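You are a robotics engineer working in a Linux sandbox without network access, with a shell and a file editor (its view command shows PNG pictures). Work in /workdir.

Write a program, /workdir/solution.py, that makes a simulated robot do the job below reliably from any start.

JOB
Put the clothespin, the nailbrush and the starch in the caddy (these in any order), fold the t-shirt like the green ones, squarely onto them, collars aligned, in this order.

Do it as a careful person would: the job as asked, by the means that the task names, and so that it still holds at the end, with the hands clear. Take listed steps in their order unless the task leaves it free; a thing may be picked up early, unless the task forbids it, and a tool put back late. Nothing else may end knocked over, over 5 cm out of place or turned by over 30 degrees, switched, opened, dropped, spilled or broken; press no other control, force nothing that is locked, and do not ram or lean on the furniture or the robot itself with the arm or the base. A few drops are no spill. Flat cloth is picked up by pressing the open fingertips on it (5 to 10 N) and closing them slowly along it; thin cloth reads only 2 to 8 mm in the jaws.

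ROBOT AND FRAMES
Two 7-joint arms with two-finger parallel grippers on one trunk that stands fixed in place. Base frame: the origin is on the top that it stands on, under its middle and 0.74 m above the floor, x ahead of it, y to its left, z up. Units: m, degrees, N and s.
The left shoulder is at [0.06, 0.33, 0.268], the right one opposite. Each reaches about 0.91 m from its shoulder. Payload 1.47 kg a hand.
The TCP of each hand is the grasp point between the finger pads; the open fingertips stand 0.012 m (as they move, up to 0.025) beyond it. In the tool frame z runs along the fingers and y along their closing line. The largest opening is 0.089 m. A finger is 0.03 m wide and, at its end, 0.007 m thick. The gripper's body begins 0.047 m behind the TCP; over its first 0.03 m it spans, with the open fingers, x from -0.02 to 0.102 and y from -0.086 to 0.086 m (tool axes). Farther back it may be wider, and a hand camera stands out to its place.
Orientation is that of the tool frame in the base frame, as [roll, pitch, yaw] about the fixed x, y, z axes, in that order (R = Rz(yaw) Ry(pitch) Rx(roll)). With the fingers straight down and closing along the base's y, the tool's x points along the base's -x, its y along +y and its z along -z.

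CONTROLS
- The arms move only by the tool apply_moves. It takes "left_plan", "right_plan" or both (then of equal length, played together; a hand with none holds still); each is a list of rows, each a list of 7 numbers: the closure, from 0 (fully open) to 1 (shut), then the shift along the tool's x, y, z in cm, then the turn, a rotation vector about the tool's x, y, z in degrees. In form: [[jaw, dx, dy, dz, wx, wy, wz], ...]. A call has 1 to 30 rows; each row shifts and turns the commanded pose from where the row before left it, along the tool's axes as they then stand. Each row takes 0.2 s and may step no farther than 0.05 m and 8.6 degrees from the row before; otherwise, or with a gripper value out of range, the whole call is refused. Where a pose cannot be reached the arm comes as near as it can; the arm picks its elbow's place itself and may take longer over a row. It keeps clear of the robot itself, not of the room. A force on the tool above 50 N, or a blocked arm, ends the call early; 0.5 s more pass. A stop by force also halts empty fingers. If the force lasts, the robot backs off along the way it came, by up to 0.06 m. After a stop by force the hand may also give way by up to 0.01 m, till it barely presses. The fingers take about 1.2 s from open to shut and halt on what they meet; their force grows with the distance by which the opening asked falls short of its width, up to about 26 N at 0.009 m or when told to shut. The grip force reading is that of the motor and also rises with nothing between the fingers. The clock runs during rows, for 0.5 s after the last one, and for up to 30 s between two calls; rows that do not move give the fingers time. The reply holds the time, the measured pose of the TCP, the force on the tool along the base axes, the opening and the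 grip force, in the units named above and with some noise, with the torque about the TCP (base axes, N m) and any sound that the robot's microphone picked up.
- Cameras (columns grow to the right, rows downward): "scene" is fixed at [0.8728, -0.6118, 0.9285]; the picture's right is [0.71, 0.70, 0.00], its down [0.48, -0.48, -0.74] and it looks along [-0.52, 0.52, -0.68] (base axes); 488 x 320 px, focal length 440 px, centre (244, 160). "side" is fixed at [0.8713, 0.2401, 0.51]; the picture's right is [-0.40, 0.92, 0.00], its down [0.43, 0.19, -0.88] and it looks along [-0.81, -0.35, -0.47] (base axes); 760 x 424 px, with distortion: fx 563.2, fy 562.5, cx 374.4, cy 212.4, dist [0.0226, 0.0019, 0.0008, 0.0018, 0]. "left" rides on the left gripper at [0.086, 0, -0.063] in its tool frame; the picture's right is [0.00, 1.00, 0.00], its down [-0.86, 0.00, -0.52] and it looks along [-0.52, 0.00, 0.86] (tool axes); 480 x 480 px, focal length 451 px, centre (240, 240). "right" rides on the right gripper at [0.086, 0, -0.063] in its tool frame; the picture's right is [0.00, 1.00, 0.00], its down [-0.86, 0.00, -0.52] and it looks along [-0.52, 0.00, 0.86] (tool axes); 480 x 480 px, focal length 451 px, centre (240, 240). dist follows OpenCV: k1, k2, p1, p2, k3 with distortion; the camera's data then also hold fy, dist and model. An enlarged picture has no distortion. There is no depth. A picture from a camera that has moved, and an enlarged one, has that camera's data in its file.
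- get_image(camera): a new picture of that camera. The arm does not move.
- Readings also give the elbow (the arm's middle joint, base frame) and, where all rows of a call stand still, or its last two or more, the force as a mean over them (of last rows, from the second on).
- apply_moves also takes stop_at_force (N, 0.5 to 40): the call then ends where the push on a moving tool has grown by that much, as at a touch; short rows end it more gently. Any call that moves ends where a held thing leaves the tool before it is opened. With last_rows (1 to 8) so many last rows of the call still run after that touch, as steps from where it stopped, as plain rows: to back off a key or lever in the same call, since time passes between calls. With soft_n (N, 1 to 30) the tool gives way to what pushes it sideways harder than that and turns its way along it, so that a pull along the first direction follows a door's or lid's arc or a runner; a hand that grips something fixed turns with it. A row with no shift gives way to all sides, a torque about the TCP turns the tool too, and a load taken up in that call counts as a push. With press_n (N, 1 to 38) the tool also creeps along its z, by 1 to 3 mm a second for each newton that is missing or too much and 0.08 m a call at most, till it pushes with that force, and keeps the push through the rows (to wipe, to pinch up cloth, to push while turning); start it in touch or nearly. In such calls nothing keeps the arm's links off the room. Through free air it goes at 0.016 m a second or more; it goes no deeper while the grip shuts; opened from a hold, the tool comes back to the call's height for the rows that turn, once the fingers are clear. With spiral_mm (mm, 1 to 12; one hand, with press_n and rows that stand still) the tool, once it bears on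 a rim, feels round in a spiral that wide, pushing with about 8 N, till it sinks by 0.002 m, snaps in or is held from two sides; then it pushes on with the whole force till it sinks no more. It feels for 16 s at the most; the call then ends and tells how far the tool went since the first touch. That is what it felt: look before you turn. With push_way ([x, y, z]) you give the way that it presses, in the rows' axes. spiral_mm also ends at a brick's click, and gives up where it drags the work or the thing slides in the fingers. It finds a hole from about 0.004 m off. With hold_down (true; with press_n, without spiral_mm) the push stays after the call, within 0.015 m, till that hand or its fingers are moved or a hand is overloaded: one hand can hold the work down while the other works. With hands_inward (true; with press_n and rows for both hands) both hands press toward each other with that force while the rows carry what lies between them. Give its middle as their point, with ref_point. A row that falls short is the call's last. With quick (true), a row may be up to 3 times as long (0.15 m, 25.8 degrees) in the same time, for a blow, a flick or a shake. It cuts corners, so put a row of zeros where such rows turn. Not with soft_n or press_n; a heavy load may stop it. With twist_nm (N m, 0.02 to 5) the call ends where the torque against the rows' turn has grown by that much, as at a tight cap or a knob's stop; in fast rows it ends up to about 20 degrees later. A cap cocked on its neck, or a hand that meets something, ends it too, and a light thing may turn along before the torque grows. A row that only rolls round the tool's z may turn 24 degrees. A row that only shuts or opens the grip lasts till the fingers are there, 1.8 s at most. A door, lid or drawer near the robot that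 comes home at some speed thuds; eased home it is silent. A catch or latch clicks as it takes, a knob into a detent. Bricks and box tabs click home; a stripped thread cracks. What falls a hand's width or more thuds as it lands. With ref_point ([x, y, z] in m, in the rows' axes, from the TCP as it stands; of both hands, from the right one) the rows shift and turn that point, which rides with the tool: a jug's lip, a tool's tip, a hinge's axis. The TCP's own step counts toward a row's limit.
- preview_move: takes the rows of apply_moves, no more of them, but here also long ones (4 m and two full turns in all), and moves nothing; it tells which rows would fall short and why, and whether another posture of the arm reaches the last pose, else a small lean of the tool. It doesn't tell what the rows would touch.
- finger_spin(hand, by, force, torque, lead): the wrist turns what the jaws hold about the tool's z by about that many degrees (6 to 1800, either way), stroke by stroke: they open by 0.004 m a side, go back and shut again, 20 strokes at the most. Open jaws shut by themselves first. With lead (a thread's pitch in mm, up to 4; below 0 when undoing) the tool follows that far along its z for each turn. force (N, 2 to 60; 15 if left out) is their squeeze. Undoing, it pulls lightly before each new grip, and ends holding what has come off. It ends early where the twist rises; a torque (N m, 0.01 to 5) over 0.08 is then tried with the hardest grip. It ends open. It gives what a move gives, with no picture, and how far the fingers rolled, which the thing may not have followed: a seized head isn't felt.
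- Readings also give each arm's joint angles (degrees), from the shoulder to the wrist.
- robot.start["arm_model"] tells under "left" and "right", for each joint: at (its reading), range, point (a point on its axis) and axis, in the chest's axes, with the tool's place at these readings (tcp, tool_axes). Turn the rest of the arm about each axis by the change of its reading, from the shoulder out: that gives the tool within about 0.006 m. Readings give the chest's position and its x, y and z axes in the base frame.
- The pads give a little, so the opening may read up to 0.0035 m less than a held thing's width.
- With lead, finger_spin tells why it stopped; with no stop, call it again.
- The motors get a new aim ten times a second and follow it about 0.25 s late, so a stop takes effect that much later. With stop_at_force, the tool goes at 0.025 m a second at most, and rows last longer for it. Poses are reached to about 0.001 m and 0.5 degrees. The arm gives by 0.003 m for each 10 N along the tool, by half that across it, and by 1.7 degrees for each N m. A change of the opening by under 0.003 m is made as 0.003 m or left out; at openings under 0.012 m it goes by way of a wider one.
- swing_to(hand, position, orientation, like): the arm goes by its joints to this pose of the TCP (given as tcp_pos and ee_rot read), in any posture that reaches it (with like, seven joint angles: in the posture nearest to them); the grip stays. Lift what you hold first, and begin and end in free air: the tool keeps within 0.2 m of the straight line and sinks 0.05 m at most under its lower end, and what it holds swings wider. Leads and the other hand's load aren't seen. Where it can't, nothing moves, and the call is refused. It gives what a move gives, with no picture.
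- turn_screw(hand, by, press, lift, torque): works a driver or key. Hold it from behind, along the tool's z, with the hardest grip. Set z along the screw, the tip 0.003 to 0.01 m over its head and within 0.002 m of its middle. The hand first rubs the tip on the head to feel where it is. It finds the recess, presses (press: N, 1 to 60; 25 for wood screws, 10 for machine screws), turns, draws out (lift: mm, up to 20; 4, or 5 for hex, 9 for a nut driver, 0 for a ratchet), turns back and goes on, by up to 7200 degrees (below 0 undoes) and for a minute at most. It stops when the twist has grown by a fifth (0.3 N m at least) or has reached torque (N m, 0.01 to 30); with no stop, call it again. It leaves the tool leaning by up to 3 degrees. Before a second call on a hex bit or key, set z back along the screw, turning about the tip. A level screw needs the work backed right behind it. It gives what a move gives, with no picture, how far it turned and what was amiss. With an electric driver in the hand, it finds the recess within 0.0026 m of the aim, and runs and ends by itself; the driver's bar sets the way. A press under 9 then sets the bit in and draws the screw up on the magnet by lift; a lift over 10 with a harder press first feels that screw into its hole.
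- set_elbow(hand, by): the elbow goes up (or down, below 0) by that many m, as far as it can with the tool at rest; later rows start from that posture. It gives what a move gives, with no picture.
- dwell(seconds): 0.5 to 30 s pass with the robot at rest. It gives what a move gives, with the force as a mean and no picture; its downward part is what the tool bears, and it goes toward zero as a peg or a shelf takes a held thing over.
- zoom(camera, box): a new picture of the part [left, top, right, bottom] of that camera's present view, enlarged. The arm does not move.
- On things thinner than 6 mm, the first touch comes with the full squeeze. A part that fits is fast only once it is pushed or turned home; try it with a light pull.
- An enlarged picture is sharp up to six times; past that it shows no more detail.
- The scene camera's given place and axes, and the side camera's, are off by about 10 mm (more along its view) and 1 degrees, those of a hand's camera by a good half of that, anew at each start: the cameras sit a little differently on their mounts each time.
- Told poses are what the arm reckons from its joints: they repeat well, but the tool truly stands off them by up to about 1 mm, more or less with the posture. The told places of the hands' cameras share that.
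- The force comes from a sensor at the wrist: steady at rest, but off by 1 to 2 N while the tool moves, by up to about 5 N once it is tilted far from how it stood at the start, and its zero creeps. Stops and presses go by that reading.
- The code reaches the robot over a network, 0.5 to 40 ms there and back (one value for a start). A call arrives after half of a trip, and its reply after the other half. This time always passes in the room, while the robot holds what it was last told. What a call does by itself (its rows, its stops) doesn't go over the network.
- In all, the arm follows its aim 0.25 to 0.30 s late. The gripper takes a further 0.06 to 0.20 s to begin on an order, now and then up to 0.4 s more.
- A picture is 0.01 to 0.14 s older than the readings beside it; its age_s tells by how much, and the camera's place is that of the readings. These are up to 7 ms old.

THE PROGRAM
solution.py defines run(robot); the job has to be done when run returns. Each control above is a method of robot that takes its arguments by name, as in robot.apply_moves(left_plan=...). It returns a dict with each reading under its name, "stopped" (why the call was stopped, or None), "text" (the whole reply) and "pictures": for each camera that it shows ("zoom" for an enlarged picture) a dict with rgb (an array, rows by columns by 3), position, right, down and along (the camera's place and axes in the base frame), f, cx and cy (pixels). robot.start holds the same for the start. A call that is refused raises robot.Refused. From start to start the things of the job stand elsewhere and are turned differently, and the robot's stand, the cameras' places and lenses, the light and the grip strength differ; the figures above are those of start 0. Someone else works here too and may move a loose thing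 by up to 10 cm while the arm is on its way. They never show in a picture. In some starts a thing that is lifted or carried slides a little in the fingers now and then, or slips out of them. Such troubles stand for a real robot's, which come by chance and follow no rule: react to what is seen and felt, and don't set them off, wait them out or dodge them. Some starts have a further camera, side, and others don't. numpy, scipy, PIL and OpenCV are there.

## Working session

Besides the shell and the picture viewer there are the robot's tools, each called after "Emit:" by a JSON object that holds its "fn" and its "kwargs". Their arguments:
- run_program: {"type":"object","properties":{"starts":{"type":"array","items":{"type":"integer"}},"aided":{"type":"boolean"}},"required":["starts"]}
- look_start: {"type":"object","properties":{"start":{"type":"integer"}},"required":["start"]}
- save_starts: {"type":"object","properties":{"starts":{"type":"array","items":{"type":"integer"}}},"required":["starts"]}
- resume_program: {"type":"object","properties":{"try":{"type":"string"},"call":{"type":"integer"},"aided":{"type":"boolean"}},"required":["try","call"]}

Start 0 reads:
time_s: 0.0
left_tcp_pos: [0.4307, 0.1698, 0.3045]
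left_ee_rot: [180.0, 0.0, -179.9]
left_ft_force: [0.0, 0.0, 0.0]
left_wrist_torque: [0.0, 0.0, 0.0]
left_opening: 0.0887
left_gripper_force: 0.0
left_joint angles: [69.6, -19.7, -39.6, 119.2, -12.7, 76.5, -145.2]
left_elbow: [0.0702, 0.399, 0.5578]
right_tcp_pos: [0.4212, -0.1915, 0.2972]
right_ee_rot: [180.0, 0.0, -179.9]
right_ft_force: [0.0, 0.0, 0.0]
right_wrist_torque: [0.0, 0.0, 0.0]
right_opening: 0.0887
right_gripper_force: 0.0
right_joint angles: [80.8, -29.6, -48.3, 122.8, -22.1, 78.8, -139.0]
right_elbow: [0.081, -0.449, 0.5401]
chest position: [0.0, 0.0001, 0.2682]
chest axes: [[1.0, 0.0004, 0.0], [-0.0004, 1.0, 0.0], [0.0, 0.0, 1.0]]
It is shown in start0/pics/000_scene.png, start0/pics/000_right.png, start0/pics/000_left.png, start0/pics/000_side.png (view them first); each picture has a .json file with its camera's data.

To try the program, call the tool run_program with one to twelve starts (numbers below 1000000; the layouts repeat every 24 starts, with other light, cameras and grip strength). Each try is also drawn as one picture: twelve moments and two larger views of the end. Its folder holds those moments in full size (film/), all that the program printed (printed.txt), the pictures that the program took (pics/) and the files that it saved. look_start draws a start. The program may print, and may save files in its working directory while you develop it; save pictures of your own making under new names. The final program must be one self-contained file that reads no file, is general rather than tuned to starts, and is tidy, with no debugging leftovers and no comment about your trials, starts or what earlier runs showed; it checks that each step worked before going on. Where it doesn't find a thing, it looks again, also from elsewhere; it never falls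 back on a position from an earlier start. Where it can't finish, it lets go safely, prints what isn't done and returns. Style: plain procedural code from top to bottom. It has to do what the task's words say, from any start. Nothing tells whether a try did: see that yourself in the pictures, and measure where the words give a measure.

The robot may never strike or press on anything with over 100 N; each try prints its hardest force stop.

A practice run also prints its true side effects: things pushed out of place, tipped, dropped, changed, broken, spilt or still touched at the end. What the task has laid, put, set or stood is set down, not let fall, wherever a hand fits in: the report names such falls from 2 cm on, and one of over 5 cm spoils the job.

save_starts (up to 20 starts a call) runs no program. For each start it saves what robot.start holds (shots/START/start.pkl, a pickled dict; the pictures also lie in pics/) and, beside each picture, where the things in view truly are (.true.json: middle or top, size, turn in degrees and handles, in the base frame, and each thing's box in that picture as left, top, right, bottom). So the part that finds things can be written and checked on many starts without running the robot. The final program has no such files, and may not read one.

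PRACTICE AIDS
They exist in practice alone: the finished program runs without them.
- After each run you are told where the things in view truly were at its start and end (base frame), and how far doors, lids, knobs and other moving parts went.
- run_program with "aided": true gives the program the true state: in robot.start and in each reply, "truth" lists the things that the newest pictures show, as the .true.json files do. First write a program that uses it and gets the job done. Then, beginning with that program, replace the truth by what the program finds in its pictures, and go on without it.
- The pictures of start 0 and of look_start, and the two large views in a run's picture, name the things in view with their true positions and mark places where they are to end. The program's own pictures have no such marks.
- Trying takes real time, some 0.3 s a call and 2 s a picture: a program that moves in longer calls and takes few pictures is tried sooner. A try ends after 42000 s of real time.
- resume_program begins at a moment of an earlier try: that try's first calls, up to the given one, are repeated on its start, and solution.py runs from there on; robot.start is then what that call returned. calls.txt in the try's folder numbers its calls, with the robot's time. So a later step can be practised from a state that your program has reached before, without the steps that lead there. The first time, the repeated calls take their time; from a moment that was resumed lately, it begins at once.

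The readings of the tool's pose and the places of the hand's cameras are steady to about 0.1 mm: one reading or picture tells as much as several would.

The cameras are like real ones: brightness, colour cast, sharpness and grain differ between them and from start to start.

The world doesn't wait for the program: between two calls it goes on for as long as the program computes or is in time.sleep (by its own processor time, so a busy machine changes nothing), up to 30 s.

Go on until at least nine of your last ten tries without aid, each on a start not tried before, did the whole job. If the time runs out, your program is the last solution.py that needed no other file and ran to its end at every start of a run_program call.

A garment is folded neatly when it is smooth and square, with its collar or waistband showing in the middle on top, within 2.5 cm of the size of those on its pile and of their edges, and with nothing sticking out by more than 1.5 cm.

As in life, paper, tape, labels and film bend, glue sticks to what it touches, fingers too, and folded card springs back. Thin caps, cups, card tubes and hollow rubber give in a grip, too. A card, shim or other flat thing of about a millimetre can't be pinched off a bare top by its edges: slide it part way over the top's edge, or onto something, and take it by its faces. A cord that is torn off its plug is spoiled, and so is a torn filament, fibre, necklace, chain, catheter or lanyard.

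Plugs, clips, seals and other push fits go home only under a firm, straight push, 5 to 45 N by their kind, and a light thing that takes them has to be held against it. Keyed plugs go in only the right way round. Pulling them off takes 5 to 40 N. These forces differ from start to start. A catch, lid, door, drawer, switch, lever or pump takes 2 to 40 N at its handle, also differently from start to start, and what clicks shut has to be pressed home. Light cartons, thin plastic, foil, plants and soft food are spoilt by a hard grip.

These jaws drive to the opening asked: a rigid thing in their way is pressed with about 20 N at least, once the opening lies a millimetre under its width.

```bash
cd /workdir; ls -laR . | head -50; nproc; free -g; python3 -c "import sys, numpy, scipy, cv2, PIL; print(sys.version, numpy.__version__, scipy.__version__, cv2.__version__, PIL.__version__)"; pip list 2>/dev/null
```

```text
.:
total 16
drwxr-xr-x  4 agent agent 4096 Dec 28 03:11 .
drwxr-xr-x 22 root  root  4096 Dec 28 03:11 ..
drwxr-xr-x  2 agent agent 4096 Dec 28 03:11 pics
drwxr-xr-x  3 agent agent 4096 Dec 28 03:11 start0

./pics:
total 8
drwxr-xr-x 2 agent agent 4096 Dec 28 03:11 .
drwxr-xr-x 4 agent agent 4096 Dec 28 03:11 ..

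./start0:
total 12
drwxr-xr-x 3 agent agent 4096 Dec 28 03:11 .
drwxr-xr-x 4 agent agent 4096 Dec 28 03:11 ..
drwxr-xr-x 2 agent agent 4096 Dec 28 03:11 pics

./start0/pics:
total 1304
drwxr-xr-x 2 agent agent   4096 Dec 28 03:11 .
drwxr-xr-x 3 agent agent   4096 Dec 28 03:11 ..
-rw-r--r-- 1 agent agent    194 Jan  1  1970 000_left.json
-rw-r--r-- 1 agent agent 280172 Jan  1  1970 000_left.png
-rw-r--r-- 1 agent agent    198 Jan  1  1970 000_right.json
-rw-r--r-- 1 agent agent 289795 Jan  1  1970 000_right.png
-rw-r--r-- 1 agent agent    197 Jan  1  1970 000_scene.json
-rw-r--r-- 1 agent agent 230952 Jan  1  1970 000_scene.png
-rw-r--r-- 1 agent agent    271 Jan  1  1970 000_side.json
-rw-r--r-- 1 agent agent 501705 Jan  1  1970 000_side.png
2
               total        used        free      shared  buff/cache   available
Mem:               3           0           3           0           0           3
Swap:              0           0           0
3.13.15 (main, Aug  5 2026, 12:25:43) [GCC 15.3.0] 2.3.5 1.16.1 4.12.0 12.3.0
```

View /workdir/start0/pics/000_scene.png

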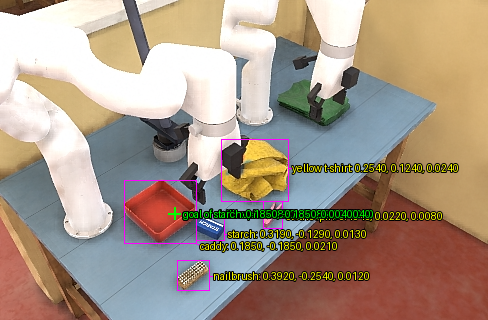

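View /workdir/start0/pics/000_side.png

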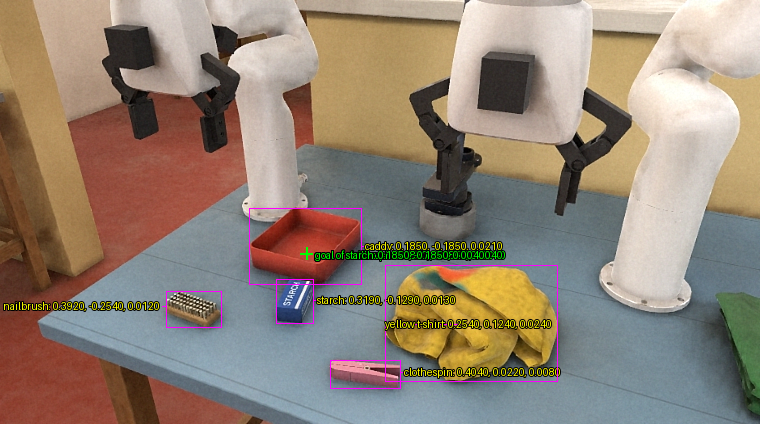

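View /workdir/start0/pics/000_left.png

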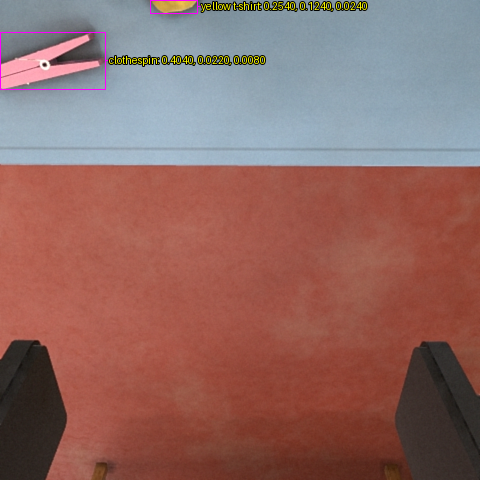

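View /workdir/start0/pics/000_right.png

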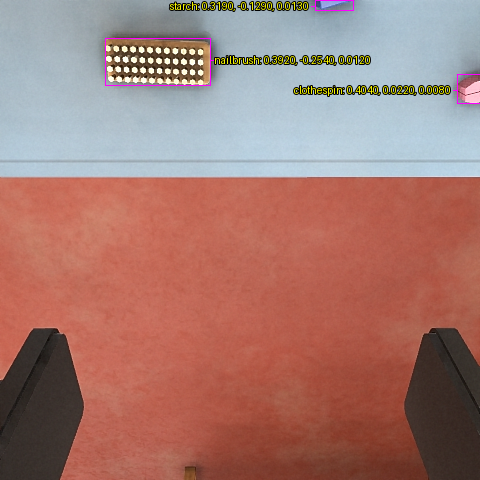

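Emit:
{"fn": "save_starts", "kwargs": {"starts": [0,1,2,3,4,5,6,7,8,9,10,11,12,13,14,15,16,17,18,19]}}

```text
shots/0: start.pkl, pics/000_scene.true.json, pics/000_right.true.json, pics/000_left.true.json, pics/000_side.true.json
shots/1: start.pkl, pics/000_scene.true.json, pics/000_right.true.json, pics/000_left.true.json, pics/000_side.true.json
shots/2: start.pkl, pics/000_scene.true.json, pics/000_right.true.json, pics/000_left.true.json, pics/000_side.true.json
shots/3: start.pkl, pics/000_scene.true.json, pics/000_right.true.json, pics/000_left.true.json, pics/000_side.true.json
shots/4: start.pkl, pics/000_scene.true.json, pics/000_right.true.json, pics/000_left.true.json, pics/000_side.true.json
shots/5: start.pkl, pics/000_scene.true.json, pics/000_right.true.json, pics/000_left.true.json, pics/000_side.true.json
shots/6: start.pkl, pics/000_scene.true.json, pics/000_right.true.json, pics/000_left.true.json, pics/000_side.true.json
shots/7: start.pkl, pics/000_scene.true.json, pics/000_right.true.json, pics/000_left.true.json, pics/000_side.true.json
shots/8: start.pkl, pics/000_scene.true.json, pics/000_right.true.json, pics/000_left.true.json, pics/000_side.true.json
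shots/9: start.pkl, pics/000_scene.true.json, pics/000_right.true.json, pics/000_left.true.json, pics/000_side.true.json
shots/10: start.pkl, pics/000_scene.true.json, pics/000_right.true.json, pics/000_left.true.json, pics/000_side.true.json
shots/11: start.pkl, pics/000_scene.true.json, pics/000_right.true.json, pics/000_left.true.json, pics/000_side.true.json
shots/12: start.pkl, pics/000_scene.true.json, pics/000_right.true.json, pics/000_left.true.json, pics/000_side.true.json
shots/13: start.pkl, pics/000_scene.true.json, pics/000_right.true.json, pics/000_left.true.json, pics/000_side.true.json
shots/14: start.pkl, pics/000_scene.true.json, pics/000_right.true.json, pics/000_left.true.json, pics/000_side.true.json
shots/15: start.pkl, pics/000_scene.true.json, pics/000_right.true.json, pics/000_left.true.json, pics/000_side.true.json
shots/16: start.pkl, pics/000_scene.true.json, pics/000_right.true.json, pics/000_left.true.json, pics/000_side.true.json
shots/17: start.pkl, pics/000_scene.true.json, pics/000_right.true.json, pics/000_left.true.json, pics/000_side.true.json
shots/18: start.pkl, pics/000_scene.true.json, pics/000_right.true.json, pics/000_left.true.json, pics/000_side.true.json
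shots/19: start.pkl, pics/000_scene.true.json, pics/000_right.true.json, pics/000_left.true.json, pics/000_side.true.json
```

```bash
cd /workdir; for f in start0/pics/*.json; do echo $f; cat $f; echo; done
```

```text
start0/pics/000_left.json
{"position": [0.3444, 0.17, 0.3679], "right": [-0.001, 1.0, -0.0016], "down": [0.8564, 0.0017, 0.5162], "along": [0.5162, -0.0008, -0.8564], "f": 451.4, "cx": 240.0, "cy": 240.0, "age_s": 0.097}
start0/pics/000_right.json
{"position": [0.3353, -0.1916, 0.3602], "right": [-0.0007, 1.0, -0.0015], "down": [0.8563, 0.0014, 0.5166], "along": [0.5166, -0.0009, -0.8563], "f": 451.4, "cx": 240.0, "cy": 240.0, "age_s": 0.122}
start0/pics/000_scene.json
{"position": [0.8728, -0.6118, 0.9285], "right": [0.7101, 0.7041, 0.0], "down": [0.4768, -0.4809, -0.7357], "along": [-0.518, 0.5225, -0.6773], "f": 439.6, "cx": 244.0, "cy": 160.0, "age_s": 0.114}
start0/pics/000_side.json
{"position": [0.8713, 0.2401, 0.51], "right": [-0.4016, 0.9158, 0.0], "down": [0.4304, 0.1887, -0.8827], "along": [-0.8084, -0.3545, -0.47], "f": 563.2, "cx": 374.4, "cy": 212.4, "fy": 562.5, "dist": [0.0226, 0.0019, 0.0008, 0.0018, 0], "model": "radial", "age_s": 0.101}
```

```bash
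cd /workdir; cat shots/0/pics/000_scene.true.json; echo; cat shots/0/pics/000_side.true.json; echo; python3 -c "
import pickle
d=pickle.load(open('shots/0/start.pkl','rb'))
for k,v in d.items():
    if k=='pictures':
        for c,p in v.items(): print(c,{a:(b if a!='rgb' else b.shape) for a,b in p.items()})
    else: print(k,v)
"
mkdir -p view; cat > mont.py <<'E'
import sys, cv2, numpy as np
def mont(files,out,cols=3,w=None,labels=None):
    ims=[cv2.imread(f) if isinstance(f,str) else f for f in files]
    if w: ims=[cv2.resize(i,(w,int(i.shape[0]*w/i.shape[1])),interpolation=cv2.INTER_AREA if w<i.shape[1] else cv2.INTER_CUBIC) for i in ims]
    H=max(i.shape[0] for i in ims); W=max(i.shape[1] for i in ims)
    rows=(len(ims)+cols-1)//cols
    M=np.zeros((rows*H,cols*W,3),np.uint8)
    for k,i in enumerate(ims):
        i=i.copy()
        t=labels[k] if labels else (files[k][-40:] if isinstance(files[k],str) else str(k))
        cv2.putText(i,t,(3,13),0,0.42,(0,0,0),3);cv2.putText(i,t,(3,13),0,0.42,(255,255,255),1)
        r,c=divmod(k,cols); M[r*H:r*H+i.shape[0],c*W:c*W+i.shape[1]]=i
    cv2.imwrite(out,M)
if __name__=='__main__':
    out=sys.argv[1]; cols=int(sys.argv[2]); w=int(sys.argv[3])
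    mont(sys.argv[4:],out,cols,w or None)
E
python3 mont.py view/a.png 4 0 $(for i in $(seq 0 11); do echo shots/$i/pics/000_scene.png; done)
python3 mont.py view/b.png 4 0 $(for i in $(seq 12 19); do echo shots/$i/pics/000_scene.png; done)
```

```text
{"time_s": 0.0, "things": [{"name": "clothespin", "centre": [0.404, 0.022, 0.008], "size": [0.085, 0.022, 0.016], "yaw": 105.0, "tilt": 0, "foot_top_z": [0.0, 0.016], "box": [263, 201, 282, 228]}, {"name": "line caddy", "top": [0.185, -0.185, 0.004], "size": [0.129, 0.144], "yaw": 90.0}, {"name": "nailbrush", "centre": [0.392, -0.254, 0.012], "size": [0.078, 0.03, 0.024], "yaw": -92.0, "tilt": 0, "foot_top_z": [0.0, 0.024], "box": [177, 260, 209, 290]}, {"name": "starch", "centre": [0.319, -0.129, 0.013], "size": [0.066, 0.036, 0.026], "yaw": -165.0, "tilt": 0, "foot_top_z": [0.0, 0.026], "box": [196, 216, 224, 240]}, {"name": "yellow t-shirt", "centre": [0.254, 0.124, 0.024], "corners": [[0.171, 0.206, 0.002], [0.228, 0.004, 0.027], [0.33, 0.019, 0.012], [0.292, 0.223, 0.011]], "top_z": 0.068, "own_corners": [[0.257, 0.093, 0.001], [0.272, 0.113, 0.001], [0.239, 0.176, 0.001], [0.332, 0.096, 0.007]], "lies_open": 0.23, "neck": [0.194, 0.133, 0.01], "box": [221, 139, 288, 201]}, {"name": "caddy", "centre": [0.185, -0.185, 0.021], "size": [0.135, 0.15, 0.042], "yaw": 90.0, "tilt": 0, "foot_top_z": [0.0, 0.042], "box": [124, 180, 196, 243]}]}
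{"time_s": 0.0, "things": [{"name": "clothespin", "centre": [0.404, 0.022, 0.008], "size": [0.085, 0.022, 0.016], "yaw": 105.0, "tilt": 0, "foot_top_z": [0.0, 0.016], "box": [330, 360, 400, 388]}, {"name": "line caddy", "top": [0.185, -0.185, 0.004], "size": [0.129, 0.144], "yaw": 90.0}, {"name": "nailbrush", "centre": [0.392, -0.254, 0.012], "size": [0.078, 0.03, 0.024], "yaw": -92.0, "tilt": 0, "foot_top_z": [0.0, 0.024], "box": [166, 291, 221, 327]}, {"name": "starch", "centre": [0.319, -0.129, 0.013], "size": [0.066, 0.036, 0.026], "yaw": -165.0, "tilt": 0, "foot_top_z": [0.0, 0.026], "box": [276, 279, 313, 323]}, {"name": "yellow t-shirt", "centre": [0.254, 0.124, 0.024], "corners": [[0.171, 0.206, 0.002], [0.228, 0.004, 0.027], [0.33, 0.019, 0.012], [0.292, 0.223, 0.011]], "top_z": 0.068, "own_corners": [[0.257, 0.093, 0.001], [0.272, 0.113, 0.001], [0.239, 0.176, 0.001], [0.332, 0.096, 0.007]], "lies_open": 0.23, "neck": [0.194, 0.133, 0.01], "box": [385, 265, 557, 381]}, {"name": "caddy", "centre": [0.185, -0.185, 0.021], "size": [0.135, 0.15, 0.042], "yaw": 90.0, "tilt": 0, "foot_top_z": [0.0, 0.042], "box": [249, 208, 361, 284]}]}
stopped None
text time_s: 0.0
left_tcp_pos: [0.4307, 0.1698, 0.3045]
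left_ee_rot: [180.0, 0.0, -179.9]
left_ft_force: [0.0, 0.0, 0.0]
left_wrist_torque: [0.0, 0.0, 0.0]
left_opening: 0.0887
left_gripper_force: 0.0
left_joint angles: [69.6, -19.7, -39.6, 119.2, -12.7, 76.5, -145.2]
left_elbow: [0.0702, 0.399, 0.5578]
right_tcp_pos: [0.4212, -0.1915, 0.2972]
right_ee_rot: [180.0, 0.0, -179.9]
right_ft_force: [0.0, 0.0, 0.0]
right_wrist_torque: [0.0, 0.0, 0.0]
right_opening: 0.0887
right_gripper_force: 0.0
right_joint angles: [80.8, -29.6, -48.3, 122.8, -22.1, 78.8, -139.0]
right_elbow: [0.081, -0.449, 0.5401]
chest position: [0.0, 0.0001, 0.2682]
chest axes: [[1.0, 0.0004, 0.0], [-0.0004, 1.0, 0.0], [0.0, 0.0, 1.0]]
time_s 0.0
left_tcp_pos [0.4307, 0.1698, 0.3045]
left_ee_rot [180.0, 0.0, -179.9]
left_ft_force [0.0, 0.0, 0.0]
left_wrist_torque [0.0, 0.0, 0.0]
left_opening 0.0887
left_gripper_force 0.0
left_joint angles [69.6, -19.7, -39.6, 119.2, -12.7, 76.5, -145.2]
left_elbow [0.0702, 0.399, 0.5578]
right_tcp_pos [0.4212, -0.1915, 0.2972]
right_ee_rot [180.0, 0.0, -179.9]
right_ft_force [0.0, 0.0, 0.0]
right_wrist_torque [0.0, 0.0, 0.0]
right_opening 0.0887
right_gripper_force 0.0
right_joint angles [80.8, -29.6, -48.3, 122.8, -22.1, 78.8, -139.0]
right_elbow [0.081, -0.449, 0.5401]
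chest position [0.0, 0.0001, 0.2682]
chest axes [[1.0, 0.0004, 0.0], [-0.0004, 1.0, 0.0], [0.0, 0.0, 1.0]]
scene {'position': array([ 0.8728, -0.6118,  0.9285]), 'right': array([0.7101, 0.7041, 0.    ]), 'down': array([ 0.4768, -0.4809, -0.7357]), 'along': array([-0.518 ,  0.5225, -0.6773]), 'f': 439.6, 'cx': 244.0, 'cy': 160.0, 'age_s': 0.114, 'rgb': (320, 488, 3)}
right {'position': array([ 0.3353, -0.1916,  0.3602]), 'right': array([-7.0e-04,  1.0e+00, -1.5e-03]), 'down': array([0.8563, 0.0014, 0.5166]), 'along': array([ 0.5166, -0.0009, -0.8563]), 'f': 451.4, 'cx': 240.0, 'cy': 240.0, 'age_s': 0.122, 'rgb': (480, 480, 3)}
left {'position': array([0.3444, 0.17  , 0.3679]), 'right': array([-0.001 ,  1.    , -0.0016]), 'down': array([0.8564, 0.0017, 0.5162]), 'along': array([ 5.162e-01, -8.000e-04, -8.564e-01]), 'f': 451.4, 'cx': 240.0, 'cy': 240.0, 'age_s': 0.097, 'rgb': (480, 480, 3)}
side {'position': array([0.8713, 0.2401, 0.51  ]), 'right': array([-0.4016,  0.9158,  0.    ]), 'down': array([ 0.4304,  0.1887, -0.8827]), 'along': array([-0.8084, -0.3545, -0.47  ]), 'f': 563.2, 'cx': 374.4, 'cy': 212.4, 'fy': 562.5, 'dist': array([0.0226, 0.0019, 0.0008, 0.0018, 0.    ]), 'model': 'radial', 'age_s': 0.101, 'rgb': (424, 760, 3)}
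arm_model {'left': {'at': [69.63, -19.69, -39.62, 119.19, -12.75, 76.55, -145.24], 'range': [[-175.0, 175.0], [-116.0, 118.0], [-175.0, 175.0], [-3.0, 181.0], [-175.0, 175.0], [-95.0, 178.0], [-175.0, 175.0]], 'point': [[0.06, 0.33, 0.0], [0.06, 0.33, 0.0], [0.0256, 0.4225, 0.2759], [0.0703, 0.3985, 0.2895], [0.3683, 0.2129, 0.2833], [0.3683, 0.2129, 0.2833], [0.4308, 0.1696, 0.1863]], 'axis': [[0.0, 0.0, -1.0], [0.9375, 0.3481, 0.0], [0.1173, -0.3158, -0.9415], [0.5131, 0.831, -0.2149], [-0.7995, 0.5538, 0.2327], [0.5694, 0.8221, -0.0003], [0.0002, 0.0002, 1.0]], 'slides': [False, False, False, False, False, False, False], 'tcp': [0.4307, 0.1696, 0.0365], 'tool_axes': [[-1.0, -0.0008, 0.0002], [-0.0008, 1.0, -0.0002], [-0.0002, -0.0002, -1.0]]}, 'right': {'at': [80.84, -29.6, -48.34, 122.75, -22.11, 78.77, -139.03], 'range': [[-175.0, 175.0], [-116.0, 118.0], [-175.0, 175.0], [-3.0, 181.0], [-175.0, 175.0], [-95.0, 178.0], [-175.0, 175.0]], 'point': [[0.06, -0.33, 0.0], [0.06, -0.33, 0.0], [0.037, -0.4729, 0.2548], [0.0805, -0.4492, 0.272], [0.3637, -0.2416, 0.2759], [0.3637, -0.2416, 0.2759], [0.4211, -0.1917, 0.1789]], 'axis': [[0.0, 0.0, 1.0], [-0.9872, 0.1592, 0.0], [-0.0786, -0.4876, 0.8695], [-0.5527, 0.7472, 0.369], [0.7403, 0.6436, -0.1944], [-0.6562, 0.7546, -0.0003], [0.0004, 0.0, -1.0]], 'slides': [False, False, False, False, False, False, False], 'tcp': [0.4212, -0.1917, 0.0291], 'tool_axes': [[-1.0, -0.0007, -0.0004], [-0.0007, 1.0, 0.0], [0.0004, 0.0, -1.0]]}}
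```

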